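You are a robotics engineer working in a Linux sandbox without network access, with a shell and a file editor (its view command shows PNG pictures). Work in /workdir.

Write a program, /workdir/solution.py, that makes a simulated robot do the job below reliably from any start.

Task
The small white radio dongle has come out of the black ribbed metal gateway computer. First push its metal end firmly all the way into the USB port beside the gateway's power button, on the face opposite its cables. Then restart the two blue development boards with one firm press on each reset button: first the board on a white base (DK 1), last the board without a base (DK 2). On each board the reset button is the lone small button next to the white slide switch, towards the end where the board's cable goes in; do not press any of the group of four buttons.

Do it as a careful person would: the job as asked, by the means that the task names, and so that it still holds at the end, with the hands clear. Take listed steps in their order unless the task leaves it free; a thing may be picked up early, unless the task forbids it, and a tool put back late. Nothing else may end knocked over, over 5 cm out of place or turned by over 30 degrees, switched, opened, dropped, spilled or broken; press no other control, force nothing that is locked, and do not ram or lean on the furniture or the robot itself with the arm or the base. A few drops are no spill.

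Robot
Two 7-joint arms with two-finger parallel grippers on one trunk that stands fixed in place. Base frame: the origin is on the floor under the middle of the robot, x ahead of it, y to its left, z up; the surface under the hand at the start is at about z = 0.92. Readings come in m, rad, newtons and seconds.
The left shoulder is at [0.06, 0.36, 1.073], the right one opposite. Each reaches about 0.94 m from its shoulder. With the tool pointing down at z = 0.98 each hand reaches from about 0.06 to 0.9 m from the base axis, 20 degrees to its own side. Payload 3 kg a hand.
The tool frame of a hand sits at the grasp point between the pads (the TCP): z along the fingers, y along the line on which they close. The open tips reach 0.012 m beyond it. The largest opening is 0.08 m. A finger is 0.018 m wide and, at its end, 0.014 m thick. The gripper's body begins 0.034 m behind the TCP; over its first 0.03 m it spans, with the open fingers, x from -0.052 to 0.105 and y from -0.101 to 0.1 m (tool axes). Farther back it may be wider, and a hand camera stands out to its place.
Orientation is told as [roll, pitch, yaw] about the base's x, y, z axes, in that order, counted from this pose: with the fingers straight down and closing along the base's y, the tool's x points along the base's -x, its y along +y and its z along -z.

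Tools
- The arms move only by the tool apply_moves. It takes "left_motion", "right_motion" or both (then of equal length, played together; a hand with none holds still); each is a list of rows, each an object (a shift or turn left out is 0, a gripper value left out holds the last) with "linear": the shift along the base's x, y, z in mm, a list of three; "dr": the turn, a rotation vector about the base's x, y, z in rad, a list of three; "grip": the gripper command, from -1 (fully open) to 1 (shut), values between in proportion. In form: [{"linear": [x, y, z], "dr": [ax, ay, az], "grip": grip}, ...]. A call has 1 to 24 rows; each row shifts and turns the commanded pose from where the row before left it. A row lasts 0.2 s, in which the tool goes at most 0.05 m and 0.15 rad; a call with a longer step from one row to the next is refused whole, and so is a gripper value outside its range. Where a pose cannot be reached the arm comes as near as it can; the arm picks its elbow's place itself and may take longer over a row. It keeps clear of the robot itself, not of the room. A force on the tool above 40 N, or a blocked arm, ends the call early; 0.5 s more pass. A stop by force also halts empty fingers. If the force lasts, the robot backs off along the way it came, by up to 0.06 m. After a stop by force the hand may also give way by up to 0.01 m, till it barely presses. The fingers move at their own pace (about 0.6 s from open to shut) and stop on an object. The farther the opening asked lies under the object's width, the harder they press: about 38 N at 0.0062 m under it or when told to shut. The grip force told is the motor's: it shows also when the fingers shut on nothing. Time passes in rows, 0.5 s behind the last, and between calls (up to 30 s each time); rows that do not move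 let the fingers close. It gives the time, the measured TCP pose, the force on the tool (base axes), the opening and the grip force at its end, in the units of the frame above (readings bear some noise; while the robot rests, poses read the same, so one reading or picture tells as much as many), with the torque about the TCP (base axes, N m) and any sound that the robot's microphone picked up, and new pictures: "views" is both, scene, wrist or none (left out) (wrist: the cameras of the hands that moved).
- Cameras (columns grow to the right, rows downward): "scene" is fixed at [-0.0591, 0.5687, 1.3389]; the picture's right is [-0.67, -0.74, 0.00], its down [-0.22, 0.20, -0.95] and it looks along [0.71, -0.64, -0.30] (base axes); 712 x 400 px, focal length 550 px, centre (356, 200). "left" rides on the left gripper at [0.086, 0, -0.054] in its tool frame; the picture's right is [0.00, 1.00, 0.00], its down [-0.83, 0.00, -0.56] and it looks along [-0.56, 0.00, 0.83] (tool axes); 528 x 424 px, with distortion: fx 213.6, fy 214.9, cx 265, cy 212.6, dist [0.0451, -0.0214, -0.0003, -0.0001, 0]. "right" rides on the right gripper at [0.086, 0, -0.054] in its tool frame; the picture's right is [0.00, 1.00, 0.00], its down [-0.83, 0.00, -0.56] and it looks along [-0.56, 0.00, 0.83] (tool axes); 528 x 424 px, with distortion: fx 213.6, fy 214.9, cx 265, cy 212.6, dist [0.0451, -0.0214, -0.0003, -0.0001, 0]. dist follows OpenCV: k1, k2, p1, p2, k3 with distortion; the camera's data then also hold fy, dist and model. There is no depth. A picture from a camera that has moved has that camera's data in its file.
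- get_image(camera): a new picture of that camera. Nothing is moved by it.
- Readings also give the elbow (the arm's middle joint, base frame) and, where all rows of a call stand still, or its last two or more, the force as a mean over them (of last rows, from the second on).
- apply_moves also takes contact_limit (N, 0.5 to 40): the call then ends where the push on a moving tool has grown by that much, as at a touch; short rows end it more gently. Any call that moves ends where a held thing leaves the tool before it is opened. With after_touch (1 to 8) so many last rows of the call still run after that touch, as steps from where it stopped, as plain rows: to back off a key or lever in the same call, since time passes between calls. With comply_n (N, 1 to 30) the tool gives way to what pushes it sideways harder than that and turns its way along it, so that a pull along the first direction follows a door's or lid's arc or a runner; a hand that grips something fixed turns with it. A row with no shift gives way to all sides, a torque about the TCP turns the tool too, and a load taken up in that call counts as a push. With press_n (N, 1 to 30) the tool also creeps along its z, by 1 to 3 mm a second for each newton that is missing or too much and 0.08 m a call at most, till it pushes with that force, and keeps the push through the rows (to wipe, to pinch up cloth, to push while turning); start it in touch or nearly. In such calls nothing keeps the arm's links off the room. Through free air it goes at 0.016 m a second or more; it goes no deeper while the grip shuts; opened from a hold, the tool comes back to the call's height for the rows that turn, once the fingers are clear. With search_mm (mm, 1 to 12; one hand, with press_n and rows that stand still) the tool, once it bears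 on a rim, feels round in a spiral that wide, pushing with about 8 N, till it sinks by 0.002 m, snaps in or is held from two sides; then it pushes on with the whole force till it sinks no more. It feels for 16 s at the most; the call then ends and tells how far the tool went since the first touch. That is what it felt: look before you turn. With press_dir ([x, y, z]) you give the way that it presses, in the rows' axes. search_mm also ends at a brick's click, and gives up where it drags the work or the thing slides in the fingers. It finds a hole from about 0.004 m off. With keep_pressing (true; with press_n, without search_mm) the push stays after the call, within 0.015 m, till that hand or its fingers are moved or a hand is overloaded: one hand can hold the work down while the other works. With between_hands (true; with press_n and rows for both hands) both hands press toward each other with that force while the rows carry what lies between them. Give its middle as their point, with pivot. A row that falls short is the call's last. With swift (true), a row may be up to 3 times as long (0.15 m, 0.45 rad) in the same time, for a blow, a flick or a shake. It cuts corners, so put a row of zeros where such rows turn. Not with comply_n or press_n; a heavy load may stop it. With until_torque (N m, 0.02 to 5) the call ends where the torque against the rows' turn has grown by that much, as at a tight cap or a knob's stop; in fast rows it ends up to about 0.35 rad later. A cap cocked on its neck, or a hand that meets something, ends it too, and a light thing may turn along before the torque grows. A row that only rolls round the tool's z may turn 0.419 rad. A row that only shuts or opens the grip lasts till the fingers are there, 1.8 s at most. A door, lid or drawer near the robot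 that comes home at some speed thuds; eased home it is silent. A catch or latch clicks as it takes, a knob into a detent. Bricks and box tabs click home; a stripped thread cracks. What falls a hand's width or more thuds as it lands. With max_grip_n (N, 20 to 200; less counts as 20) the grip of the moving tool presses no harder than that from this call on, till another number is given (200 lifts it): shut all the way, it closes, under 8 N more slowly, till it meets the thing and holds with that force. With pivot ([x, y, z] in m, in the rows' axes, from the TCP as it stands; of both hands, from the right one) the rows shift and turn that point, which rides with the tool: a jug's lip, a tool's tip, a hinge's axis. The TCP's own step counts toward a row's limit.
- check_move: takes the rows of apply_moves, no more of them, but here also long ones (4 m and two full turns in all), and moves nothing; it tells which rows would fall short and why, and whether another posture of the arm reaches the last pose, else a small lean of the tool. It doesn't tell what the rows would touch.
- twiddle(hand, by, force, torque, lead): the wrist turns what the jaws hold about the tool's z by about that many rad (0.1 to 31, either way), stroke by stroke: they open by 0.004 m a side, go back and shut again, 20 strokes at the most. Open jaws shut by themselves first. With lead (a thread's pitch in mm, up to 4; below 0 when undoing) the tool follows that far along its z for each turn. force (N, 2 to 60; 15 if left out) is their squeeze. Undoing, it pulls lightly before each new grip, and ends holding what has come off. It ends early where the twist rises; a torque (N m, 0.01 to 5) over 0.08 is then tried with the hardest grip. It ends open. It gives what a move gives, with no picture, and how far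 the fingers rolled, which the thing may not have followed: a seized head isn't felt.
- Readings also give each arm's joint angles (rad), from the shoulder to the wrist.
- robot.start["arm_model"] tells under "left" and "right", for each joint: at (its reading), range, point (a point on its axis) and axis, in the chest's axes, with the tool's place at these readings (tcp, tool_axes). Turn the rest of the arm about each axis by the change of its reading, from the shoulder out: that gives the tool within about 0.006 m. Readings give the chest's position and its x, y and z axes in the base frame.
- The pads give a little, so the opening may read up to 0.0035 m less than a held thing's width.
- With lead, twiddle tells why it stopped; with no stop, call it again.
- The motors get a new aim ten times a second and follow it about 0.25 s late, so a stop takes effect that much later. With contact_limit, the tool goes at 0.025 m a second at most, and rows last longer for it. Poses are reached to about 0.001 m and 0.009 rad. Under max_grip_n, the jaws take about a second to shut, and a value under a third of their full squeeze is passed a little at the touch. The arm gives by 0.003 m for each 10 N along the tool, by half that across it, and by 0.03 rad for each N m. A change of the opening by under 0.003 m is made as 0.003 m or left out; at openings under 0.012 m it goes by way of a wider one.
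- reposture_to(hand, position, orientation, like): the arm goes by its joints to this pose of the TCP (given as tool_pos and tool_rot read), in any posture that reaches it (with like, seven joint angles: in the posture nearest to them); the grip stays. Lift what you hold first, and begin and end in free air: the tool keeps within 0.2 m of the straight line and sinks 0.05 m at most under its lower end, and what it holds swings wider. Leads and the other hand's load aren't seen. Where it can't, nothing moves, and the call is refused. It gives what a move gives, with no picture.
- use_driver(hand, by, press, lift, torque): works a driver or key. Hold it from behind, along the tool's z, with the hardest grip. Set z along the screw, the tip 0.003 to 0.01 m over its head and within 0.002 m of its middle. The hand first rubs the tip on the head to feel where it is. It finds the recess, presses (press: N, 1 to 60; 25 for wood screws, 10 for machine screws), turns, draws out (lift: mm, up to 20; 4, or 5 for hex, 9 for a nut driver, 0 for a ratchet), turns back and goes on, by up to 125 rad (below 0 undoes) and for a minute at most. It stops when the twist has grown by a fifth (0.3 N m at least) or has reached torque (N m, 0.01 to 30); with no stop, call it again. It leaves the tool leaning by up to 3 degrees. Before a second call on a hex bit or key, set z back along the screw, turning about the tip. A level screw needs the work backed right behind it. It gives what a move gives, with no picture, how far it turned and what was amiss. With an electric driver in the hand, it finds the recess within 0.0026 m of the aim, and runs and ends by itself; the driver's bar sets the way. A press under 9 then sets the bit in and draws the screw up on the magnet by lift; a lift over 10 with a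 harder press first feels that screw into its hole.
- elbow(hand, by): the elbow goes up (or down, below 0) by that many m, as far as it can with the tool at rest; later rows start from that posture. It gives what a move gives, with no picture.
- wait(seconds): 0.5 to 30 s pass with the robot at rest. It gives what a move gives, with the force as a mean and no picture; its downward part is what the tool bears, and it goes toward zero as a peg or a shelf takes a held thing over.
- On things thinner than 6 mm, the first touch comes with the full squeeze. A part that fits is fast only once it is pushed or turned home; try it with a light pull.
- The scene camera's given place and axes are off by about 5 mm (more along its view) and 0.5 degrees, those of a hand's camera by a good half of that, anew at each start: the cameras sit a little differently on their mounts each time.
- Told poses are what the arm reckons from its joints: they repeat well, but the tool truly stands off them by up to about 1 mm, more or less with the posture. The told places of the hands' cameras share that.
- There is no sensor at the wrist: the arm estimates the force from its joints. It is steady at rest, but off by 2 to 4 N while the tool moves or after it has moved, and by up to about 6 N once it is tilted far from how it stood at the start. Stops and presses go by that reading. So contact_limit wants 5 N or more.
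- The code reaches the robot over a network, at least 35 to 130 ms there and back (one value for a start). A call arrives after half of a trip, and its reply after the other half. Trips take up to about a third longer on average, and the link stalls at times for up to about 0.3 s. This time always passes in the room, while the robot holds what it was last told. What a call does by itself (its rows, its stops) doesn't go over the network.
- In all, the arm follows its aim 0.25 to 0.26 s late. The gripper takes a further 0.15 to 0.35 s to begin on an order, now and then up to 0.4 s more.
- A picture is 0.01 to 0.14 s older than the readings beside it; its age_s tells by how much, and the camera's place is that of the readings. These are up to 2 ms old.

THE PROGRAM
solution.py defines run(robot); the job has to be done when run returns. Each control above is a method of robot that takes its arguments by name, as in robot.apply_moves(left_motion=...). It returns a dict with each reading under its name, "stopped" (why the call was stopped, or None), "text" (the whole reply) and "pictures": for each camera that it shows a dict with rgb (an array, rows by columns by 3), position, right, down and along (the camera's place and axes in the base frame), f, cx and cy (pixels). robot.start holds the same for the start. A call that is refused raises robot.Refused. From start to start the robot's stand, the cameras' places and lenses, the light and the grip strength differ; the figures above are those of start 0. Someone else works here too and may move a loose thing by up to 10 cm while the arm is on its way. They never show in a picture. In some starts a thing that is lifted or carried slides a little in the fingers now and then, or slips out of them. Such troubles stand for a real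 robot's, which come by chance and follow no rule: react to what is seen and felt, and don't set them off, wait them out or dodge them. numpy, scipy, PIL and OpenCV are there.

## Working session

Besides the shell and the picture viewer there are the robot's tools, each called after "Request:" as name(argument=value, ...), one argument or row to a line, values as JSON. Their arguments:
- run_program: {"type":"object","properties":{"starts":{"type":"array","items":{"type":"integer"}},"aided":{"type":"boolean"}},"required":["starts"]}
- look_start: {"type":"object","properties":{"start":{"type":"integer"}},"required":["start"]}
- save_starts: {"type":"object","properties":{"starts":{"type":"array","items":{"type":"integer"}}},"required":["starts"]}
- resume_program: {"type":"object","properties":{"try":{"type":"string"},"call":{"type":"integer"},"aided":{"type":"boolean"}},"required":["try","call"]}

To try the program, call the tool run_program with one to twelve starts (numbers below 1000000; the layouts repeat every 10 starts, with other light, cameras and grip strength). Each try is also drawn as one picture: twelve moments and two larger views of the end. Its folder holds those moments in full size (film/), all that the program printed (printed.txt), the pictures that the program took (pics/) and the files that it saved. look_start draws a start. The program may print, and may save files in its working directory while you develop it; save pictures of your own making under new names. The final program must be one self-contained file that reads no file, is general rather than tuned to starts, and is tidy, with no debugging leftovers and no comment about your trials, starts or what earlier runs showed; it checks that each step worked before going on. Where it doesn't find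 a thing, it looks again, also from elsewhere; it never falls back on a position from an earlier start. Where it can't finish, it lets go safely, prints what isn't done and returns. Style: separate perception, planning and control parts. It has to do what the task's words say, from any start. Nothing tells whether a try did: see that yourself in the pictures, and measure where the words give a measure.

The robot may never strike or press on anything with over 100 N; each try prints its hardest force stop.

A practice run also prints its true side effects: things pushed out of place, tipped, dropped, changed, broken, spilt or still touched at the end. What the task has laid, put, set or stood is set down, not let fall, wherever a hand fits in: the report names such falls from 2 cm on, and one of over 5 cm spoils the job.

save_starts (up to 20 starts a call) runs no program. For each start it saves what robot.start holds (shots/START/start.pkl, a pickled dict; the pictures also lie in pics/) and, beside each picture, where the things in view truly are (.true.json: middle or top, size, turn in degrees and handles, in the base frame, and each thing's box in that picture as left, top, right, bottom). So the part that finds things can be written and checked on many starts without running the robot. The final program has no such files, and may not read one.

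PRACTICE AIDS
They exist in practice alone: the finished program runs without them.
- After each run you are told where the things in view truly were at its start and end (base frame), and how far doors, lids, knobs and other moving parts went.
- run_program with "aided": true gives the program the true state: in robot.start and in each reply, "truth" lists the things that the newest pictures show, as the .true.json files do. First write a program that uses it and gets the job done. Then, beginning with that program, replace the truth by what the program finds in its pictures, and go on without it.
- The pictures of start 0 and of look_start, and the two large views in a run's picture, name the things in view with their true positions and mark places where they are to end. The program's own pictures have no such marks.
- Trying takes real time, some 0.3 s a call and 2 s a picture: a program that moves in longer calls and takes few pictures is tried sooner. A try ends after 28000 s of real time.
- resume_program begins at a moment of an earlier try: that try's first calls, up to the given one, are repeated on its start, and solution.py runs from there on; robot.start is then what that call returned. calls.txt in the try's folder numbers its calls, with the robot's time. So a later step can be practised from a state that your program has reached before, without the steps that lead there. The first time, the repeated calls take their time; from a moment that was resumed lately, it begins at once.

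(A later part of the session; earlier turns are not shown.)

```bash
cd /workdir; cat dev/p1_base.py dev/p2_cam.py
```

```text
"""Plug the radio dongle into the gateway, then restart DK 1 and DK 2.

The right hand does the job and its wrist camera does the looking; the left
hand is parked.  The file has four parts: the shapes of the things, perception
(pictures to poses), planning (poses to hand poses) and control (the motions and
the checks after each of them).  Lengths are in metres, angles in radians.
"""

import itertools
from dataclasses import dataclass, field
from functools import cached_property

import cv2
import numpy as np
from scipy.optimize import least_squares, minimize
from scipy.spatial import cKDTree
from scipy.spatial.transform import Rotation

MM = 0.001
UP = np.array([0.0, 0.0, 1.0])


# =============================================================================
# Geometry and the shapes of the things
# =============================================================================

@dataclass(frozen=True)
class Pose:
    """A frame: its origin, and its axes as the columns of a matrix."""

    pos: np.ndarray
    rot: np.ndarray = field(default_factory=lambda: np.eye(3))

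    @staticmethod
    def of(pos, roll=0.0, pitch=0.0, yaw=0.0):
        return Pose(np.array(pos, float), Rotation.from_euler("xyz", [roll, pitch, yaw]).as_matrix())

    def __matmul__(self, other):
        return Pose(self.points(other.pos), self.rot @ other.rot)

    def inverse(self):
        return Pose(-self.rot.T @ self.pos, self.rot.T)

    def points(self, local):
        """Points given in this frame, told in its parent's."""
        return self.pos + np.asarray(local, float) @ self.rot.T

    def local(self, points):
        """Points given in the parent's frame, told in this one."""
        return (np.asarray(points, float) - self.pos) @ self.rot

    def nudged(self, step):
        """Shifted by step[:3] and turned by step[3:], both in its own axes."""
        return self @ Pose(np.asarray(step[:3]), Rotation.from_rotvec(step[3:]).as_matrix())

    def shifted(self, shift):
        return Pose(self.pos + shift, self.rot)

    def at_height(self, z):
        return Pose(np.array([self.pos[0], self.pos[1], z]), self.rot)

    @property
    def yaw(self):
        return float(np.arctan2(self.rot[1, 0], self.rot[0, 0]))

    @property
    def angles(self):
        """Roll, pitch and yaw, the yaw counted the way round that the right wrist can turn."""
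        roll, pitch, yaw = Rotation.from_matrix(self.rot).as_euler("xyz")
        return np.array([roll, pitch, wrapped(yaw, np.mean(YAW_RANGE) - np.pi, 2 * np.pi)])


def grid(xs, ys, z=0.0):
    """Points of a level plane; x grows along the columns and y along the rows."""
    x, y = np.meshgrid(xs, ys)
    return np.stack([x, y, np.full_like(x, z)], axis=-1)


def wrapped(angle, lowest, period):
    return (angle - lowest) % period + lowest


def unit(vectors):
    return vectors / np.maximum(np.linalg.norm(vectors, axis=-1, keepdims=True), 1e-12)


def rounded_box(size, corner, edge):
    """Surface points that span a box with rounded corners and rounded upper and lower edges."""
    half = np.array(size) / 2
    points = []
    for signs in itertools.product((-1, 1), repeat=3):
        for around, rise in itertools.product(np.linspace(0, np.pi / 2, 5), np.linspace(0, np.pi / 2, 4)):
            reach = corner - edge + edge * np.cos(rise)
            offset = [reach * np.cos(around), reach * np.sin(around), edge * np.sin(rise)]
            points.append(signs * (half - [corner, corner, edge] + offset))
    return np.array(points)


TABLE_Z = 0.92  # roughly, as the robot's description gives it; working heights are measured

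# Dongle frame: middle of the white body, x toward the metal end, z across the thickness.
DONGLE_SIZE = np.array([37.3, 18.7, 8.5]) * MM
DONGLE_HULL = rounded_box(DONGLE_SIZE, corner=2.7 * MM, edge=2.1 * MM)
DONGLE_SKIN = np.vstack([np.clip(DONGLE_HULL, [x, -1, -1], [x, 1, 1]) for x in np.arange(-18, 19, 3) * MM])[::5]
METAL_END_SIZE = np.array([6.5, 12, 5]) * MM
METAL_END_HULL = np.array(list(itertools.product((0, 1), (-0.5, 0.5), (-0.5, 0.5)))) * METAL_END_SIZE
METAL_END_HULL[:, 0] += DONGLE_SIZE[0] / 2

# Board frame: middle of the circuit board's upper face, x toward the cable.
BOARD_SIZE = np.array([136, 64]) * MM
BUTTONS = np.array([[-8, 26, 2], [-52.5, 26, 2], [-40.3, 26, 2], [-52.5, 15.8, 2], [-40.3, 15.8, 2]]) * MM
RESET_BUTTON = BUTTONS[0] + [0, 0, 1.5 * MM]  # the top of its cap

BOARD_LIFT = 4.3 * MM  # of the upper face over the mat, for the board without a base
BOARD_RELIEF = np.array([  # boxes as x from, x to, y from, y to, top; the controls get extra room
    [-71, 71, -34, 34, 0],         # the board and its base
    [-57, -36, 12, 30, 4.5],       # the group of four buttons
    [-12, -4, 22, 30, 4.5],        # the reset button
    [-31, -17, 23, 30, 6],         # the slide switch
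    [8, 49, 24, 28.5, 7.3],        # headers
    [-22.5, -17.5, -26.5, 0, 7.3],
    [-17, 54, -30.5, -21.5, 7.3],
    [11, 38, -11.5, -8.5, 7.3],
    [60, 71, -32, 32, 3.5],        # sockets
    [70, 92, -1, 9, 4],            # the cable's plug
]) * MM
CABLE_START = np.array([88, 4, 0]) * MM

# Port frame: middle of the port's mouth, x into the gateway, z up.
GATEWAY_LEDS = np.array([[0, 14.3, 3.0], [0, 14.3, -2.0]]) * MM
GATEWAY_BOX = np.array([0, 122, -110, 53, 23]) * MM  # x from, x to, y from, y to, top
SEATED = Pose(np.array([-19.5, 0, 0]) * MM)  # the dongle when it is all the way in

# Hand frame: at the TCP, x ahead, y along the closing line, z up along the fingers.
FULL_OPENING = 0.08
FINGERTIP_DEPTH, FINGER_WIDTH, FINGER_THICKNESS = 12 * MM, 18 * MM, 14 * MM
HAND_UNDERSIDE = np.vstack([
    grid(np.linspace(-35, 35, 8), np.linspace(-101, 101, 21), 36).reshape(-1, 3),  # the body
    grid(np.linspace(-105, -45, 7), np.linspace(-30, 30, 7), 38).reshape(-1, 3),   # the camera
]) * MM
CAMERA_PLACE = np.array([-86, 0, 54]) * MM
YAW_RANGE = (-1.3, 4.1)  # of the right wrist with the fingers down
MAST_HEIGHT = 0.24


# =============================================================================
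# Perception
# =============================================================================

class View:
    """One picture of the wrist camera, with the camera's geometry."""

    PAD_ROW, SHANK_ROW, BODY_ROW = 0.645, 0.78, 0.92  # where these parts of the hand begin, in picture heights
    FINGER_RANGE = 0.105                              # from the camera to the fingers
    SHANK_SETBACK = 9 * MM                            # the shanks stand so much farther out than the pads

    def __init__(self, picture, opening, mount):
        self.rgb = white_balanced(np.asarray(picture["rgb"], np.float32)[..., :3])
        self.focal = np.array([picture["f"], picture.get("fy", picture["f"])], float)
        self.centre = np.array([picture["cx"], picture["cy"]], float)
        self.dist = np.array(picture.get("dist", np.zeros(5)), float)
        self.opening = opening
        axes = np.array([picture["right"], picture["down"], picture["along"]], float).T
        self.told = Pose(np.array(picture["position"], float), Rotation.from_matrix(axes).as_matrix())
        self.remount(mount)

    def remount(self, mount):
        """Correct the told camera pose by the error of the camera's mount."""
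        self.pose = self.told.nudged(mount)

    def project(self, points):
        seen = self.pose.local(points)
        depth = np.maximum(seen[..., 2], 1e-3)
        x, y = seen[..., 0] / depth, seen[..., 1] / depth
        k1, k2, p1, p2, k3 = self.dist
        r2 = np.minimum(x * x + y * y, 3.0)
        gain = 1 + r2 * (k1 + r2 * (k2 + r2 * k3))
        bent = np.stack([x * gain + 2 * p1 * x * y + p2 * (r2 + 2 * x * x),
                         y * gain + 2 * p2 * x * y + p1 * (r2 + 2 * y * y)], axis=-1)
        return bent * self.focal + self.centre

    def bearings(self, pixels):
        """Unit rays through the pixels, in the camera's axes."""
        pixels = np.asarray(pixels, float)
        flat = ((pixels - self.centre) / self.focal).reshape(-1, 1, 2)
        flat = cv2.undistortPointsIter(flat, np.eye(3), self.dist, None, None, (3, 30, 1e-9))
        return unit(np.insert(flat.reshape(pixels.shape), 2, 1.0, axis=-1))

    def on_level(self, pixels, z):
        """Where the rays through the pixels come down to the height z."""
        rays = self.bearings(pixels) @ self.pose.rot.T
        return self.pose.pos + rays * (z - self.pose.pos[2]) / np.minimum(rays[..., 2:], -0.05)

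    def shows(self, pixels):
        """Which pixels lie in the picture and are not covered by the hand itself."""
        rows, columns = self.rgb.shape[:2]
        u, v = pixels[..., 0], pixels[..., 1]
        half_gap = self.opening / 2 + self.SHANK_SETBACK * (v > self.SHANK_ROW * rows)
        in_gap = np.abs(u - self.centre[0]) < self.focal[0] * half_gap / self.FINGER_RANGE
        last_row = np.where(in_gap, self.BODY_ROW, self.PAD_ROW) * rows
        return (u > 2) & (u < columns - 3) & (v > 2) & (v < last_row)

    def look_up(self, image, points):
        """The image's values at the places of the points, and which of these it shows."""
        pixels = self.project(points)
        return sample(image, pixels), self.shows(pixels)

    @cached_property
    def pale(self):
        """Log of the weakest colour: high on white things, low on dark or coloured ones."""
        return np.log(blur(self.rgb, 0.6).min(axis=2) + 20)

    @cached_property
    def roughness(self):
        """Fine detail, which a plain surface lacks."""
        return np.abs(self.pale - blur(self.pale, 1.5))

    @cached_property
    def glow(self):
        """How far each pixel outshines a black surround."""
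        green = self.rgb[..., 1]
        return np.maximum(blur(green, 1.0) - 2.0 * cv2.medianBlur(green.astype(np.uint8), 13), 0)


def white_balanced(rgb):
    """The picture without its colour cast, judged by the nearly grey pixels."""
    pixels = rgb[::3, ::3].reshape(-1, 3) + 1
    level = pixels.mean(axis=1)
    grey = (level > np.median(level) / 2) & (np.ptp(pixels, axis=1) <= 0.45 * level)
    cast = np.median(pixels[grey] / level[grey, None], axis=0) if grey.any() else 1.0
    return np.minimum(rgb / cast, 255).astype(np.float32)


def blur(image, sigma):
    return cv2.GaussianBlur(image, (0, 0), sigma)


def sample(image, pixels):
    """The image's values between its pixels."""
    where = np.clip(pixels, -10, 1e4).astype(np.float32)
    where = where.reshape(-1, where.shape[-2] if where.ndim > 1 else 1, 2)
    values = cv2.remap(image, where, None, cv2.INTER_LINEAR, borderMode=cv2.BORDER_REPLICATE)
    return values.reshape(pixels.shape[:-1] + image.shape[2:])


def disc(radius):
    return cv2.getStructuringElement(cv2.MORPH_ELLIPSE, (2 * radius + 1, 2 * radius + 1))


def summit(before, at, after):
    """Offset of a parabola's top from the middle one of three samples."""
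    return np.clip((before - after) / (2 * np.minimum(before - 2 * at + after, -1e-9)), -1, 1)


def peaks(image, radius, floor):
    """The image's local maxima over the floor as (column, row), the highest first."""
    rows, columns = np.nonzero((image >= cv2.dilate(image, disc(radius))) & (image > floor))
    order = np.argsort(-image[rows, columns])
    return np.stack([columns, rows], axis=1)[order]


def blueness(rgb):
    return (rgb[..., 2] - rgb[..., 0]) / (rgb[..., 2] + rgb[..., 0] + 30)


def table_map(view, z, cell):
    """The points of the level z around the camera's foot, for a top-down picture."""
    return grid(np.arange(-0.15, 0.45, cell), np.arange(-0.4, 0.4, cell), z) + [*view.pose.pos[:2], 0]


# ---- the camera's mount -----------------------------------------------------

def track_board_texture(views, middle):
    """Follow corners on the blue boards through the views: rows of (corner, view, column, row)."""
    cell, patch, reach = 0.5 * MM, 8, 24
    span = np.arange(-0.11, 0.11, cell)
    plane = middle.points(grid(span, span))
    tops = [view.look_up(view.rgb, plane) for view in views]
    details = [blur(rgb[..., 0], 0.8) - blur(rgb[..., 0], 5) for rgb, _ in tops]
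    mask = (blur(blueness(tops[0][0]), 5) > 0.15) & tops[0][1]
    mask &= np.pad(np.ones(np.subtract(mask.shape, 2 * (patch + reach)), bool), patch + reach)
    corners = cv2.goodFeaturesToTrack(details[0], 300, 0.03, 8, mask=mask.astype(np.uint8))

    def around(image, x, y, radius):
        return image[y - radius:y + radius + 1, x - radius:x + radius + 1]

    sightings = []
    for corner, (x, y) in enumerate([] if corners is None else corners.reshape(-1, 2).astype(int)):
        for index, (view, detail, (_, shown)) in enumerate(zip(views, details, tops)):
            match = cv2.matchTemplate(around(detail, x, y, patch + reach), around(details[0], x, y, patch),
                                      cv2.TM_CCOEFF_NORMED)
            _, best, _, (a, b) = cv2.minMaxLoc(match)
            if best < 0.8 or not (0 < a < 2 * reach and 0 < b < 2 * reach):
                continue
            if around(shown, x + a - reach, y + b - reach, patch).all():
                shift = [a - reach + summit(*match[b, a - 1:a + 2]), b - reach + summit(*match[b - 1:b + 2, a]), 0]
                sightings.append([corner, index, *view.project(plane[y, x] + middle.rot @ shift * cell)])
    return np.array(sightings).reshape(-1, 4)


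def calibrate_mount(views, middle):
    """The error of the camera's mount that makes the views agree best, or None."""
    sightings = track_board_texture(views, middle)
    corner = sightings[:, 0].astype(int)
    sightings = sightings[np.bincount(corner)[corner] >= 3]
    if len(sightings) < 100:
        return None
    corner = np.unique(sightings[:, 0], return_inverse=True)[1]
    index = sightings[:, 1].astype(int)
    bearings = views[0].bearings(sightings[:, 2:])
    weight = np.ones(len(sightings))

    def misses(mount):
        """By how many pixels each sighting misses its triangulated corner."""
        cameras = [view.told.nudged(mount) for view in views]
        origins = np.array([camera.pos for camera in cameras])[index]
        rays = np.einsum("nij,nj->ni", np.array([camera.rot for camera in cameras])[index], bearings)
        across = (np.eye(3) - rays[:, :, None] * rays[:, None, :]) * weight[:, None, None]
        matrix, vector = np.zeros((corner.max() + 1, 3, 3)), np.zeros((corner.max() + 1, 3, 1))
        np.add.at(matrix, corner, across)
        np.add.at(vector, corner, across @ origins[..., None])
        points = np.linalg.solve(matrix + 1e-12 * np.eye(3), vector)[corner, :, 0]
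        return (unit(points - origins) - rays) * views[0].focal[0]

    def residuals(mount):
        return np.r_[(misses(mount) * np.sqrt(weight)[:, None]).ravel() / 0.3, mount[:3] / (3 * MM), mount[3:] / 0.005]

    mount = np.zeros(6)
    for _ in range(6):
        mount = least_squares(residuals, mount, x_scale=1e-3, max_nfev=4).x
        miss = np.linalg.norm(misses(mount), axis=1)
        weight = 1 / (1 + (miss / (2 * max(np.median(miss), 0.1))) ** 2) ** 2
    return mount if np.median(miss) < 0.6 else None


# ---- the boards -------------------------------------------------------------

def spot_boards(view):
    """Rough poses of the blue, board-sized patches; either end may be the cable's."""
    cell = 1.5 * MM
    plane = table_map(view, TABLE_Z + 8 * MM, cell)
    rgb, shown = view.look_up(view.rgb, plane)
    blue = ((blur(blueness(rgb), 1.0) > 0.11) & shown).astype(np.uint8)
    blue = cv2.morphologyEx(cv2.morphologyEx(blue, cv2.MORPH_CLOSE, disc(1)), cv2.MORPH_OPEN, disc(2))
    found = []
    for contour in cv2.findContours(blue, cv2.RETR_EXTERNAL, cv2.CHAIN_APPROX_SIMPLE)[0]:
        (x, y), size, angle = cv2.minAreaRect(contour)
        length, width = np.array(sorted(size, reverse=True)) * cell / BOARD_SIZE
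        if 0.8 < length < 1.2 and 0.7 < width < 1.3 and cv2.contourArea(contour) > 0.55 * np.prod(size):
            yaw = np.radians(angle + 90 * (size[0] < size[1]))
            found.append(Pose.of(plane[0, 0] + [x * cell, y * cell, 0], yaw=wrapped(yaw, -np.pi / 2, np.pi)))
    return found


def spot_masts(view):
    """Floor points under the antennas, which stand inside the group of green sensor boards."""
    cell = 3 * MM
    plane = table_map(view, TABLE_Z + 8 * MM, cell)
    rgb, shown = view.look_up(view.rgb, plane)
    green = (rgb[..., 1] - rgb[..., 0] > 0.2 * rgb[..., 1] + 8) & (rgb[..., 1] > 1.08 * rgb[..., 2]) & shown
    green = cv2.morphologyEx(green.astype(np.uint8), cv2.MORPH_CLOSE, disc(6))
    group = np.zeros_like(green)
    for contour in cv2.findContours(green, cv2.RETR_EXTERNAL, cv2.CHAIN_APPROX_SIMPLE)[0]:
        if cv2.contourArea(contour) * cell ** 2 > 0.035 ** 2:
            cv2.fillConvexPoly(group, cv2.boxPoints(cv2.minAreaRect(contour)).round().astype(np.int32), 1)
    inside = plane[cv2.erode(group, disc(5)) > 0][:, :2]
    return np.vstack([inside, inside + [0.03, 0]])  # the far row is partly hidden by the near one


def button_template(cell):
    """A push button from above: a dark round cap on a light square."""
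    x, y = np.meshgrid(*[np.arange(-4 * MM, 4.01 * MM, cell)] * 2)
    look = np.where(np.maximum(abs(x), abs(y)) < 3.2 * MM, 1.0, 0.3)
    look[np.hypot(x, y) < 2.1 * MM] = 0.0
    return blur(look.astype(np.float32), 0.5 * MM / cell)


def match_buttons(views, guess, reach, heights):
    """The board pose near the guess at which the views show its five buttons best, with their match."""
    cell = 0.5 * MM
    template = button_template(cell)
    pivot = BUTTONS.mean(axis=0)
    half = np.ceil((np.abs(BUTTONS - pivot).max(axis=0)[:2] + reach + 12 * MM) / cell).astype(int)
    patch = grid(np.arange(-half[0], half[0] + 1) * cell, np.arange(-half[1], half[1] + 1) * cell) + pivot
    steps, border = int(reach / cell), len(template) // 2
    best_pose, best_match = guess, np.full(len(BUTTONS), -1.0)
    for z in heights:
        level = guess.at_height(z)
        total, count = 0, 0
        for view in views:
            rgb, shown = view.look_up(view.rgb, level.points(patch))
            shown = shown[border:-border, border:-border]
            total = total + cv2.matchTemplate(rgb[..., 0], template, cv2.TM_CCOEFF_NORMED) * shown
            count = count + shown
        response = (total / np.maximum(count, len(views) / 2)).astype(np.float32)
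        for turn in np.radians(np.arange(-8, 8.1, 1)):
            spots = Pose.of((0, 0, 0), yaw=turn).points(BUTTONS - pivot)[:, :2] / cell + half - border
            windows = np.array([cv2.getRectSubPix(response, (2 * steps + 1,) * 2, tuple(spot)) for spot in spots])
            row, column = np.unravel_index(windows.sum(axis=0).argmax(), windows.shape[1:])
            if windows[:, row, column].sum() > best_match.sum():
                shift = np.array([column - steps, row - steps, 0]) * cell
                best_pose = level @ Pose.of(pivot + shift, yaw=turn) @ Pose(-pivot)
                best_match = windows[:, row, column]
    return best_pose, best_match


def locate_board(views, guess):
    """The exact pose of the board near a rough one, or None if its buttons aren't seen."""
    heights = TABLE_Z + np.arange(-4, 22, 2) * MM
    ends = [match_buttons(views, guess @ Pose.of((0, 0, 0), yaw=yaw), 14 * MM, heights) for yaw in (0, np.pi)]
    pose, _ = max(ends, key=lambda end: end[1].sum())
    pose, match = match_buttons(views, pose, 3 * MM, pose.pos[2] + np.arange(-2, 2.1, 0.5) * MM)
    return pose if np.median(match) > 0.45 else None


def follow_board(view, board):
    """The board's pose after a small shift on the table, or None if it isn't there."""
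    pose, match = match_buttons([view], board, 14 * MM, [board.pos[2]])
    return pose if np.median(match) > 0.4 else None


def rim_paleness(views, board):
    """How much paler the band around the circuit board is than the mat beyond it."""
    along = np.linspace(-0.45, 0.45, 30) * BOARD_SIZE[0]
    across = BOARD_SIZE[1] / 2 + np.array([0.5, 1.25, 2, 8]) * MM
    steps = []
    for view, side in itertools.product(views, (-1, 1)):
        pale, shown = view.look_up(view.pale, board.points(grid(along, side * across, -2 * MM)))
        steps.extend((pale[:3].max(axis=0) - pale[3])[shown.all(axis=0)])
    return float(np.median(steps)) if steps else 0.0
```

```bash
cd /workdir; cat dev/p3_port.py dev/p4_dongle.py
```

```text
# ---- the gateway's port -----------------------------------------------------

def led_glow(views, port_points, rot):
    """For each supposed port position, the glow of its two LEDs in each view (NaN if hidden)."""
    leds = np.asarray(port_points)[..., None, :] + GATEWAY_LEDS @ rot.T
    glows = [view.look_up(view.glow, leds) for view in views]
    return np.array([np.where(shown, glow, np.nan) for glow, shown in glows])


def spot_ports(views):
    """Rough port poses beside pairs of greenish lights on black that the views agree on, the likeliest first."""
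    heights = TABLE_Z + np.arange(10, 45, 0.5)[:, None] * MM
    found = []
    for view in views:
        spots = peaks(view.glow, 3, 25)
        red, green, blue = sample(blur(view.rgb, 2.0), spots).T if len(spots) else np.zeros((3, 0))
        for spot in spots[view.shows(spots) & (green > blue + 3) & (green > red - 2)][:12]:
            places = view.on_level(spot, heights) - GATEWAY_LEDS[0]
            places = np.vstack([places, places + GATEWAY_LEDS[0] - GATEWAY_LEDS[1]])
            support = np.sqrt(np.nan_to_num(led_glow(views, places, np.eye(3))).min(axis=-1)).sum(axis=0)
            found.append((support.max(), places[support.argmax()]))
    ports = []
    for support, place in sorted(found, key=lambda item: -item[0]):
        if support > 0 and all(np.linalg.norm(place - port.pos) > 0.02 for port in ports):
            ports.append(Pose(place))
    return ports


def rib_yaw(views, port):
    """The direction of the ribs on the gateway's top, which is the port's, or None without ribs."""
    cell = 0.5 * MM
    top = port.points(grid(np.arange(0.012, 0.07, cell), np.arange(-0.08, 0.01, cell), GATEWAY_BOX[4] - 2 * MM))
    slopes = []
    for view in views:
        pale, shown = view.look_up(view.pale, top)
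        by_y, by_x = np.gradient(blur(pale, 1.5))
        slopes.append((by_y - 1j * by_x)[cv2.erode(shown.astype(np.uint8), disc(5)) > 0])
    slopes = np.concatenate(slopes)
    angles, weights = np.angle(slopes ** 2) / 2, np.abs(slopes) ** 2
    turn = np.angle(np.sum(slopes ** 2)) / 2
    for width in (0.4, 0.2, 0.1, 0.1):
        near = np.abs(angles - turn) < width
        if weights[near].sum() <= 0.25 * weights.sum():
            return None
        turn = np.average(angles[near], weights=weights[near])
    return port.yaw + turn


def tongue_blueness(views, port):
    """How much bluer the port's mouth is than the black face around it."""
    mouth = [[0, y, z] for y in np.linspace(-4, 4, 5) * MM for z in np.linspace(-1.5, 1.5, 3) * MM]
    tints = []
    for view in views:
        tint, shown = view.look_up(blueness(view.rgb), port.points([mouth, np.add(mouth, 7 * MM * UP)]))
        if shown.all():
            tints.append(tint[0].mean() - tint[1].mean())
    return float(np.median(tints)) if tints else 0.0


def locate_port(views, guess):
    """The exact pose of the USB port near a rough one, from the LEDs and the ribs, or None."""
    def dimness(shift, port):
        return -np.nansum(led_glow(views, port.pos + shift * MM, port.rot), axis=(0, -1))

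    port = guess
    for reach in (8, 1):
        shifts = np.array(list(itertools.product(np.arange(-reach, reach + 1.0), repeat=3)))
        first = shifts[dimness(shifts, port).argmin()]
        shift = minimize(dimness, first, args=(port,), method="Nelder-Mead",
                         options={"initial_simplex": first + np.eye(4, 3) * 0.5, "xatol": 0.02}).x
        port = port.shifted(shift * MM)
        yaw = rib_yaw(views, port)
        if yaw is None:
            return None
        led = port.points(GATEWAY_LEDS[0])
        port = Pose.of(led, yaw=yaw) @ Pose(-GATEWAY_LEDS[0])
    lit = (np.nan_to_num(led_glow(views, port.pos, port.rot)) > 25).all(axis=-1)
    return port if lit.sum() >= 2 else None


def find_port(views):
    """The first likely place that has the LEDs, the ribs and the port's blue tongue, or None."""
    for guess in spot_ports(views)[:6]:
        port = locate_port(views, guess)
        if port is not None and tongue_blueness(views, port) > 0.04:
            return port
    return None


def port_is_in_place(view, port):
    """Whether at least one of its LEDs shines where it should; a cable may hang before the other."""
    shifts = np.array(list(itertools.product(np.arange(-2, 2.1, 0.5), repeat=3))) * MM
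    return bool(np.any(np.nan_to_num(led_glow([view], port.pos + shifts, port.rot)) > 25))


# ---- the dongle -------------------------------------------------------------

FREE = np.array([20 * MM] * 3 + [0.6] * 3)                         # how far a fit may stray, per shift and turn
LYING = np.array([3 * MM, 3 * MM, 0.05 * MM, 0.005, 0.005, 0.1])     # what it lies on fixes its height and tilt
IN_FINGERS = np.array([6 * MM, 1.5 * MM, 6 * MM, 0.02, 0.3, 0.02])  # the pads fix all but a slide and a tilt


def silhouette(view, dongle, hull, count):
    """Points around a convex part of the dongle as a view shows it: in its frame, as pixels, and their normals."""
    pixels = view.project(dongle.points(hull))
    ring = cv2.convexHull(pixels.astype(np.float32), returnPoints=False)[:, 0]
    ring = np.append(ring, ring[0])
    run = np.r_[0, np.cumsum(np.linalg.norm(np.diff(pixels[ring], axis=0), axis=1))]
    stops = (np.arange(count) + 0.5) / count * run[-1]
    points = np.stack([np.interp(stops, run, axis) for axis in hull[ring].T], axis=1)
    pixels = view.project(dongle.points(points))
    tangents = unit(np.roll(pixels, -1, axis=0) - np.roll(pixels, 1, axis=0))
    return points, pixels, tangents[:, ::-1] * [1, -1]


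def outline(view, dongle, with_metal_end=False):
    """The silhouette of the white body, or of body and metal end together."""
    body = silhouette(view, dongle, DONGLE_HULL, 56)
    if not with_metal_end:
        return body
    metal = silhouette(view, dongle, METAL_END_HULL, 28)

    def outside(part, other):
        beyond = np.einsum("pqj,qj->pq", (part[1] + 0.5 * part[2])[:, None] - other[1], other[2]).max(axis=1)
        return [values[beyond > 0.8] for values in part]

    return [np.vstack(pair) for pair in zip(outside(body, metal), outside(metal, body))]


def find_edges(view, pixels, normals, reach):
    """Along each normal the offset and the strength of the step from the smooth pale body to its surround."""
    offsets = np.arange(-reach - 2, reach + 2.1, 0.5)
    across = sample(view.pale, pixels[:, None] + offsets[:, None] * normals[:, None])
    step = across[:, :-4] - across[:, 4:]
    rise = np.cumsum(np.maximum(np.diff(across, axis=1), 0), axis=1)[:, :step.shape[1]]
    merit = step * np.exp(-0.5 * (offsets[2:-2] / reach) ** 2) - 0.7 * rise
    best, rows = merit[:, 1:-1].argmax(axis=1) + 1, np.arange(len(pixels))
    fall = np.maximum(-np.diff(np.exp(across), axis=1), 0) ** 2 + 1e-9
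    middles = offsets[:-1] + 0.25
    fall *= np.abs(middles - offsets[2:-2][best, None]) < 2.5
    return fall @ middles / fall.sum(axis=1), np.clip(step[rows, best] / 0.3, 0, 1) * view.shows(pixels)


def fit_dongle(views, guess, leeway, reaches=(8, 6, 4, 3, 2, 2), with_metal_end=False):
    """Move the guess until its outline lies on the edges in all views."""
    dongle = guess
    for reach in reaches:
        strayed = np.r_[guess.local(dongle.pos), Rotation.from_matrix(guess.rot.T @ dongle.rot).as_rotvec()]
        rows, targets = [np.diag(1 / leeway)], [-strayed / leeway]
        for view in views:
            points, pixels, normals = outline(view, dongle, with_metal_end)
            offset, strength = find_edges(view, pixels, normals, reach)
            weight = strength / np.sqrt(1 + (offset / (0.25 * reach)) ** 2) / (0.5 * reach)
            moves = [view.project(dongle.nudged(step).points(points)) - pixels for step in np.eye(6) * 1e-4]
            rows.append(np.einsum("knj,nj->nk", moves, normals) / 1e-4 * weight[:, None])
            targets.append(offset * weight)
        dongle = dongle.nudged(np.linalg.lstsq(np.vstack(rows), np.concatenate(targets), rcond=None)[0])
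    return dongle


def dongle_match(views, dongle, with_metal_end=False):
    """From 0 to 1: the share of the outline that lies on an edge, less what is rough or coloured inside."""
    matches = []
    for view in views:
        _, pixels, normals = outline(view, dongle, with_metal_end)
        shown = view.shows(pixels)
        if shown.mean() < 0.3:
            continue
        offset, strength = find_edges(view, pixels, normals, 2)
        on_edge = np.mean((strength * (np.abs(offset) < 1))[shown])
        _, pixels, normals = outline(view, dongle)
        middle, core = pixels.mean(axis=0), pixels - 3.5 * normals
        inner = middle + (core - middle) * np.array([0.4, 0.7, 1.0])[:, None, None]
        flawed = (sample(view.roughness, inner) > 0.04) | (np.abs(blueness(sample(view.rgb, inner))) > 0.12)
        matches.append(on_edge - np.mean(flawed * view.shows(inner)))
    return float(np.mean(matches)) if matches else 0.0


def spot_dongles(views, searched):
    """Rough poses of the pale, dongle-shaped things at places that `searched` accepts, the likeliest first."""
    found = []
    for view in views:
        plane = table_map(view, TABLE_Z + 12 * MM, 1 * MM)
        pale, shown = view.look_up(view.pale, plane)
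        solid = cv2.morphologyEx(pale, cv2.MORPH_OPEN, disc(4))
        blobs = blur((solid - cv2.morphologyEx(solid, cv2.MORPH_OPEN, disc(17))) * shown, 5)
        places = [plane[row, column] for column, row in peaks(blobs, 12, 0.2)]
        for place in list(filter(searched, places))[:8]:
            guesses = [Pose.of(place, pitch=pitch, yaw=yaw)
                       for yaw in np.radians([-60, -30, 0, 30, 60, 90]) for pitch in (-0.15, 0.15)]
            fits = [fit_dongle(views, guess, FREE * [1, 1, 0.5, 0.3, 0.5, 1]) for guess in guesses]
            found.append(max(((dongle_match(views, fit), fit) for fit in fits), key=lambda item: item[0]))
    dongles = []
    for match, fit in sorted(found, key=lambda item: -item[0]):
        if match > 0.3 and all(np.linalg.norm(fit.pos - other.pos) > 0.02 for other in dongles):
            dongles.append(fit)
    return dongles


def metal_end_contrast(views, dongle):
    """How clearly the views show the metal end, a plain grey tab, where the pose has it."""
    length, width, thickness = METAL_END_SIZE
    rim = np.array([(x * length, side * width / 2, 0, side) for x in (0.35, 0.55, 0.75) for side in (-1, 1)]
                   + [(length, y * width, 1, 0) for y in (-0.3, -0.1, 0.1, 0.3)])
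    contrasts = []
    for view in views:
        camera = dongle.local(view.pose.pos)
        upper = np.sign(camera[2]) * thickness / 2
        if unit(camera)[0] < -0.8:
            continue
        edge = np.c_[rim[:, 0] + DONGLE_SIZE[0] / 2, rim[:, 1], np.full(len(rim), upper)]
        outward = np.c_[rim[:, 2:], np.zeros(len(rim))] * 1.2 * MM
        inside, shown = view.look_up(view.pale, dongle.points(edge - outward))
        outside, _ = view.look_up(view.pale, dongle.points(edge + outward))
        tint = np.abs(view.look_up(blueness(view.rgb), dongle.points(edge - outward))[0]).mean()
        if shown.all():
            contrasts.append(np.median(np.abs(inside - outside)) - inside.std() - tint)
    return float(np.mean(contrasts)) if contrasts else 0.0


def turned_end_for_end(dongle):
    return dongle @ Pose.of((0, 0, 0), yaw=np.pi)


def settled(views, dongle, mat_z):
    """The pose lying flat on the mat, if that suits the views about as well as the given one."""
    flat = Pose.of(dongle.pos, yaw=dongle.yaw).at_height(mat_z + DONGLE_SIZE[2] / 2)
    if abs(dongle.pos[2] - flat.pos[2]) > 5 * MM or abs(dongle.rot[2, 0]) > 0.12:
        return dongle
    flat = fit_dongle(views, flat, LYING, (4, 3, 2, 2), with_metal_end=True)
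    return flat if dongle_match(views, flat, True) > max(dongle_match(views, dongle, True) - 0.3, 0.4) else dongle


def locate_dongle(views, guess, mat_z):
    """The exact pose of the dongle near a rough one, with its z upward, or None."""
    sight = views[0].project(guess.pos)
    fits = []
    for height, (roll, pitch) in itertools.product(np.array([5, 14, 23]) * MM, (
            (0, 0), (0, 0.35), (0, -0.35), (0.7, 0), (-0.7, 0), (np.pi / 2, 0))):
        start = Pose.of(views[0].on_level(sight, TABLE_Z + height), roll, pitch, guess.yaw)
        fit = fit_dongle(views, start, FREE, reaches=(12, 9, 7, 5, 4, 3, 2, 2))
        fits.append((dongle_match(views, fit), fit))
    match, dongle = max(fits, key=lambda item: item[0])
    if match < 0.45:
        return None
    if dongle.rot[2, 2] < 0:
        dongle = dongle @ Pose.of((0, 0, 0), roll=np.pi)
    dongle = max((dongle, turned_end_for_end(dongle)), key=lambda pose: metal_end_contrast(views, pose))
    return settled(views, fit_dongle(views, dongle, FREE, (3, 2, 2), with_metal_end=True), mat_z)


def follow_dongle(view, dongle):
    """The lying dongle's pose after a small shift, or None if it isn't there."""
    fit = fit_dongle([view], dongle, LYING, with_metal_end=True)
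    return fit if dongle_match([view], fit, True) > 0.3 else None


def locate_in_hand(view, hand, expected):
    """The held dongle's pose in the hand's frame, allowing for a slide or a tilt, or None."""
    fits = []
    for x, z, tilt in itertools.product((0, -5 * MM, 5 * MM), (0, -3 * MM), (0, -0.2, 0.2)):
        guess = hand @ expected.nudged([x, 0, z, 0, tilt, 0])
        fit = fit_dongle([view], guess, IN_FINGERS, (8, 6, 4, 3, 2, 2, 2), with_metal_end=True)
        fits.append((dongle_match([view], fit, True) + 0.05 * (x == z == tilt == 0), fit))
    match, fit = max(fits, key=lambda item: item[0])
    return hand.inverse() @ fit if match > 0.35 else None
```

```bash
cd /workdir; cat dev/p5_plan.py
```

```text
# =============================================================================
# Planning
# =============================================================================

SURVEY_POSES = [Pose.of((x, y, TABLE_Z + 0.28)) for x, y in (
    (0.42, -0.04), (0.54, -0.04), (0.42, -0.2), (0.42, 0.1), (0.32, -0.1), (0.54, -0.2))]
BOARD_VIEWS = [  # from the middle between the boards; they differ enough to show the camera's mount
    Pose.of((0.03, -0.01, 0.09)), Pose.of((-0.01, 0.04, 0.07), yaw=1.57), Pose.of((-0.01, 0.01, 0.07), pitch=0.3),
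    Pose.of((0.03, -0.05, 0.07), yaw=-0.6), Pose.of((0.05, 0.01, 0.07), pitch=-0.25)]
WIDER_VIEWS = [Pose.of((x, y, 0.15)) for x, y in ((0.08, 0.0), (0.04, -0.09), (0.04, 0.08), (-0.04, 0.0))]
PORT_VIEWS = [Pose.of((-0.06, -0.01, 0.05)), Pose.of((-0.03, -0.03, 0.05), yaw=0.5), Pose.of((0.02, -0.015, 0.055))]
DONGLE_OVERVIEWS = [Pose.of((-0.05, -0.02, 0.17)), Pose.of((0.04, -0.04, 0.15))]
DONGLE_VIEWS = [Pose.of((0.01, 0, 0.08), yaw=1.3), Pose.of((0.02, -0.02, 0.08), yaw=-0.5), Pose.of((0.035, 0, 0.08))]
REST = np.array([-0.125, 0, 0])  # open mat, from the middle between the boards
PORT_CHECK_VIEW = Pose.of((-0.098, 0, 0))  # shows the LEDs between the shut fingers
CRUISE_Z = TABLE_Z + 0.074  # the fingertips clear the gateway from here up

SIDESTEP = 12 * MM  # the port is approached from beside, so that a finger moves the board's cable aside, not ahead
AIM_OFFSETS = np.array([(0, 0), (0, 1), (0, -1), (1, 0), (-1, 0), (1, 1), (-1, -1), (1, -1), (-1, 1)]) * 2.5 * MM


class Masts:
    """The antennas, which the hand has to keep away from."""

    def __init__(self, points=()):
        self.tree = cKDTree(np.reshape(points, (-1, 2)))

    def distance(self, points):
        return np.min(self.tree.query(points[..., :2])[0])

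    def clearance(self, hand):
        if hand.pos[2] - FINGERTIP_DEPTH > TABLE_Z + MAST_HEIGHT:
            return np.inf
        return self.distance(hand.points(HAND_UNDERSIDE))

    def avoid(self, hand, margin=10 * MM):
        """The hand's pose, moved as far to its right as it takes."""
        while self.clearance(hand) < margin:
            hand = hand.shifted([0, -2 * MM, 0])
        return hand


@dataclass
class Scene:
    boards: list  # DK 1, DK 2
    port: Pose
    masts: Masts

    def shifted(self, shift):
        return Scene([board.shifted(shift) for board in self.boards], self.port.shifted(shift), self.masts)

    @property
    def mat_z(self):
        return min(board.pos[2] for board in self.boards) - BOARD_LIFT

    @property
    def carry_z(self):
        """The TCP's height at which a held dongle just clears the boards."""
        return max(board.pos[2] for board in self.boards) + BOARD_RELIEF[:, 4].max() + 22 * MM

    @property
    def bay(self):
        """The free place before the gateway, between the two cables."""
        ends = np.mean([board.points([BOARD_SIZE[0] / 2, CABLE_START[1], 0]) for board in self.boards], axis=0)
        return self.port.points(self.port.local(ends) * [0.5, 1, 0])

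    @cached_property
    def cables(self):
        """Points where the cables may run: on from the plugs, straight or bending away from each other."""
        points = []
        for board, other in itertools.permutations(self.boards):
            outward = -np.sign(board.local(other.pos)[1])
            for run, bend in itertools.product(np.arange(0, 60, 3) * MM, (0, 0.2, 0.4)):
                points.append(board.points(CABLE_START + [run, outward * bend * run, 0]))
        return np.array(points)

    def floor(self, points, margin=1.5 * MM):
        """The height of what lies under each point."""
        heights = np.full(len(points), self.mat_z)
        for frame, boxes in [(board, BOARD_RELIEF) for board in self.boards] + [(self.port, GATEWAY_BOX[None])]:
            x, y = frame.local(points).T[:2, :, None]
            over = ((x > boxes[:, 0] - margin) & (x < boxes[:, 1] + margin)
                    & (y > boxes[:, 2] - margin) & (y < boxes[:, 3] + margin))
            heights = np.maximum(heights, np.where(over, frame.pos[2] + boxes[:, 4], 0).max(axis=1))
        return heights

    def headroom(self, hand, shut, opened):
        """How far the hand may still sink with its fingers anywhere between two openings."""
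        across = np.linspace(-1, 1, 8) * FINGER_WIDTH / 2
        finger = np.vstack([
            grid(across, np.linspace(shut / 2, opened / 2 + FINGER_THICKNESS + flare, 16), z).reshape(-1, 3)
            for z, flare in ((-FINGERTIP_DEPTH, 0), (-3 * MM, 3 * MM), (6 * MM, 9 * MM), (20 * MM, 21 * MM))])
        points = hand.points(np.vstack([finger, finger * [1, -1, 1], HAND_UNDERSIDE]))
        return float(np.min(points[:, 2] - self.floor(points)))

    def suits(self, hand):
        """Whether the wrist can turn so far, the antennas are spared and the camera looks past the gateway."""
        return (YAW_RANGE[0] < hand.angles[2] < YAW_RANGE[1] and self.masts.clearance(hand) > 5 * MM
                and self.port.local(hand.points(CAMERA_PLACE))[0] < -0.02)

    def catches_cable(self, hand, opening):
        """Whether a cable may run between the fingers, and would be lifted with what they hold."""
        x, y, _ = np.abs(hand.local(self.cables)).T
        return bool(np.any((x < FINGER_WIDTH / 2 + 3 * MM) & (y < opening / 2 + 9 * MM)))

    def is_on_mat(self, dongle):
        """Whether the dongle lies flat on the mat, with bare mat for the fingers around it."""
        around = dongle.points(grid(np.linspace(-20, 20, 9), np.linspace(-40, 40, 17)).reshape(-1, 3) * MM)
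        return dongle.pos[2] < self.mat_z + 7.5 * MM and self.floor(around).max() <= self.mat_z

    def may_hold_dongle(self, place):
        """Whether a place is on the open table around the boards."""
        x, y, _ = middle_of(self.boards).local(place)
        return (abs(x) < 0.3 and -0.14 + 0.3 * max(x, 0) < y < 0.2
                and self.port.local(place)[0] < 0 and self.masts.distance(place) > 0.02)


def middle_of(boards):
    """A level frame between the boards, along them and facing away from the robot."""
    yaw = np.angle(sum(np.exp(2j * board.yaw) for board in boards)) / 2
    return Pose.of(np.mean([board.pos for board in boards], axis=0), yaw=np.clip(yaw, -0.5, 0.5))


def between(start, goal, step=0.04, turn=0.12):
    """Evenly spaced poses from just after the start to the goal."""
    shift, swing = goal.pos - start.pos, goal.angles - start.angles
    count = int(np.ceil(max(np.linalg.norm(shift) / step, np.abs(swing).sum() / turn, 1e-6)))
    return [Pose.of(start.pos + share * shift, *(start.angles + share * swing))
            for share in np.arange(1, count + 1) / count]


def plan_route(start, goal, masts, lowest, step):
    """Up to the given height if need be, across past the antennas, and down to the goal."""
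    first, last = (pose.at_height(max(pose.pos[2], lowest)) for pose in (start, goal))
    across = [masts.avoid(pose) for pose in between(first, last, step)[:-1]]
    corners = [start, first, *across, last, goal]
    return [pose for a, b in zip(corners, corners[1:]) if a is not b for pose in between(a, b, 1.2 * step, 0.14)
            if np.linalg.norm(a.pos - b.pos) + np.abs(a.rot - b.rot).sum() > 1e-4] or [goal]


def tilt_of(dongle):
    """By how much the dongle is pitched out of lying flat, in a frame whose y is the closing line."""
    return wrapped(np.arctan2(dongle.rot[0, 2], dongle.rot[2, 2]), -1.85, np.pi)


def squared(held):
    """The dongle in the hand once the pads have centred it and turned it parallel to themselves."""
    axis = held.rot[:, np.abs(held.rot[1]).argmax()]
    turn = Rotation.align_vectors([0, 1, 0], axis * np.sign(axis[1]))[0]
    return Pose(held.pos * [1, 0, 1], turn.as_matrix() @ held.rot)


def grip_depth(held):
    """How far down the dongle's sides the pads reach, on the side where it is less."""
    skin = held.points(DONGLE_SKIN)
    x, y, z = skin[np.abs(skin[:, 0]) < FINGER_WIDTH / 2].T
    if len(x) == 0:
        return 0.0
    tops = [z[side & (np.abs(x) < np.abs(x[side]).min() + 4 * MM)].max()
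            for side in (y > y.max() - 3 * MM, y < y.min() + 3 * MM)]
    return min(tops) + FINGERTIP_DEPTH


def can_plug(scene, held, slack=0.0):
    """Whether the dongle, held like this give or take the slack, can be pushed into the port."""
    if held.rot[0, 0] < 0.94 or abs(held.rot[2, 1]) > 0.2:
        return False
    if abs(held.pos[0] + 1 * MM) > 6 * MM + slack or grip_depth(held) < 4.5 * MM - slack:
        return False
    hand = scene.port @ SEATED @ squared(held).inverse()
    return scene.headroom(hand, DONGLE_SIZE[1], DONGLE_SIZE[1]) > 0


@dataclass
class Grasp:
    hand: Pose
    opening: float
    merit: float


def hands_around(dongle):
    """Hand poses with the dongle's sides or ends between the fingertips, each with the width that it spans."""
    for quarter, twist, ahead, leaning in itertools.product(
            range(4), (0, -0.25, 0.25, -0.5, 0.5), np.arange(-15, 16, 1.5) * MM, (True, False)):
        width = DONGLE_SIZE[0] + 2 * METAL_END_SIZE[0] if quarter % 2 else DONGLE_SIZE[1]
        level = Pose.of(dongle.pos, yaw=dongle.yaw + quarter * np.pi / 2)
        pitch = np.clip(tilt_of(level.inverse() @ dongle), -0.3, 0.3) * leaning
        hand = level @ Pose.of((0, 0, 0), pitch=pitch) @ Pose.of((ahead, 0, FINGERTIP_DEPTH - 3 * MM))
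        if not (quarter % 2 and (twist or abs(ahead) > 6 * MM)):
            hand = Pose.of(hand.pos, pitch=pitch, yaw=level.yaw + twist)
            yield hand, width / np.cos(twist) + FINGER_WIDTH * np.tan(abs(twist))


def plan_grasp(scene, dongle):
    """The best way to take the dongle without touching anything else, or None."""
    grasps = []
    for (hand, width), spare in itertools.product(hands_around(dongle), (20 * MM, 12 * MM, 6 * MM)):
        if not scene.suits(hand):
            continue
        hand = hand.shifted(max(1 * MM - scene.headroom(hand, DONGLE_SIZE[1], width + spare), 0) * UP)
        held = hand.inverse() @ dongle
        if grip_depth(held) < 3.5 * MM:
            continue
        askew = np.arccos(min(np.abs(held.rot[1]).max(), 1))
        direct = can_plug(scene, held)
        merit = (min(grip_depth(held) / MM, 7) + 2.5 * direct - 6 * askew - abs(tilt_of(held))
                 - 0.15 * abs(held.pos[0] / MM + 3 * direct) + 0.06 * spare / MM
                 - 2 * scene.catches_cable(hand, width + spare))
        grasps.append(Grasp(hand, width + spare, merit))
    return max(grasps, key=lambda grasp: grasp.merit, default=None)


def plan_set_down(scene, held, place, yaw):
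    """The hand's pose at the given yaw that puts the held dongle on the mat, as flat as the hand allows."""
    for share in (1, 0.5, 0):
        hand = Pose.of((0, 0, 0), pitch=share * np.clip(-tilt_of(held), -0.3, 0.7), yaw=yaw)
        hand = hand.shifted(place - hand.points(held.pos))
        hand = hand.shifted((scene.mat_z - (hand @ held).points(DONGLE_HULL)[:, 2].min()) * UP)
        room = scene.headroom(hand, 0, np.ptp(held.points(DONGLE_HULL)[:, 1]) + 8 * MM)
        if room > -3 * MM:
            break
    return hand.shifted(max(-room, 0) * UP)


def plan_laying_out(scene, held, rest):
    """Set the dongle down on the open mat, pointing at the gateway as well as the wrist allows."""
    yaw = np.clip(Pose.of((0, 0, 0), yaw=scene.port.yaw - held.yaw).angles[2], *YAW_RANGE)
    return plan_set_down(scene, held, rest, yaw)


def plan_plugging(port, held, short, aside=0.0, above=0.0):
    """The hand's pose with the dongle in line with the port, so far short of home, aside and above."""
    return port @ SEATED.shifted([-short, aside, above]) @ held.inverse()


def blend_holds(expected, seen):
    """What is seen in the hand, steadied by what was expected as long as the dongle hasn't slid."""
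    tip = METAL_END_HULL.mean(axis=0)
    if np.linalg.norm((seen.points(tip) - expected.points(tip))[[0, 2]]) > 3 * MM:
        return Pose.of(seen.pos, pitch=seen.angles[1])
    return Pose.of(seen.pos + (expected.pos - seen.pos) * [0.5, 0, 0.5], pitch=(seen.angles[1] + expected.angles[1]) / 2)


def plan_press(board):
    """The open hand's pose with one fingertip on the reset button and the other beyond the board's end."""
    spot = board.points(RESET_BUTTON + [1.5 * MM, 0, FINGERTIP_DEPTH])  # midway between switch and header
    side = 1 if YAW_RANGE[0] < (board @ Pose.of((0, 0, 0), yaw=np.pi / 2)).angles[2] < YAW_RANGE[1] else -1
    return Pose.of(spot, yaw=board.yaw + side * np.pi / 2) @ Pose.of((0, side * (FULL_OPENING + FINGER_THICKNESS) / 2, 0))
```

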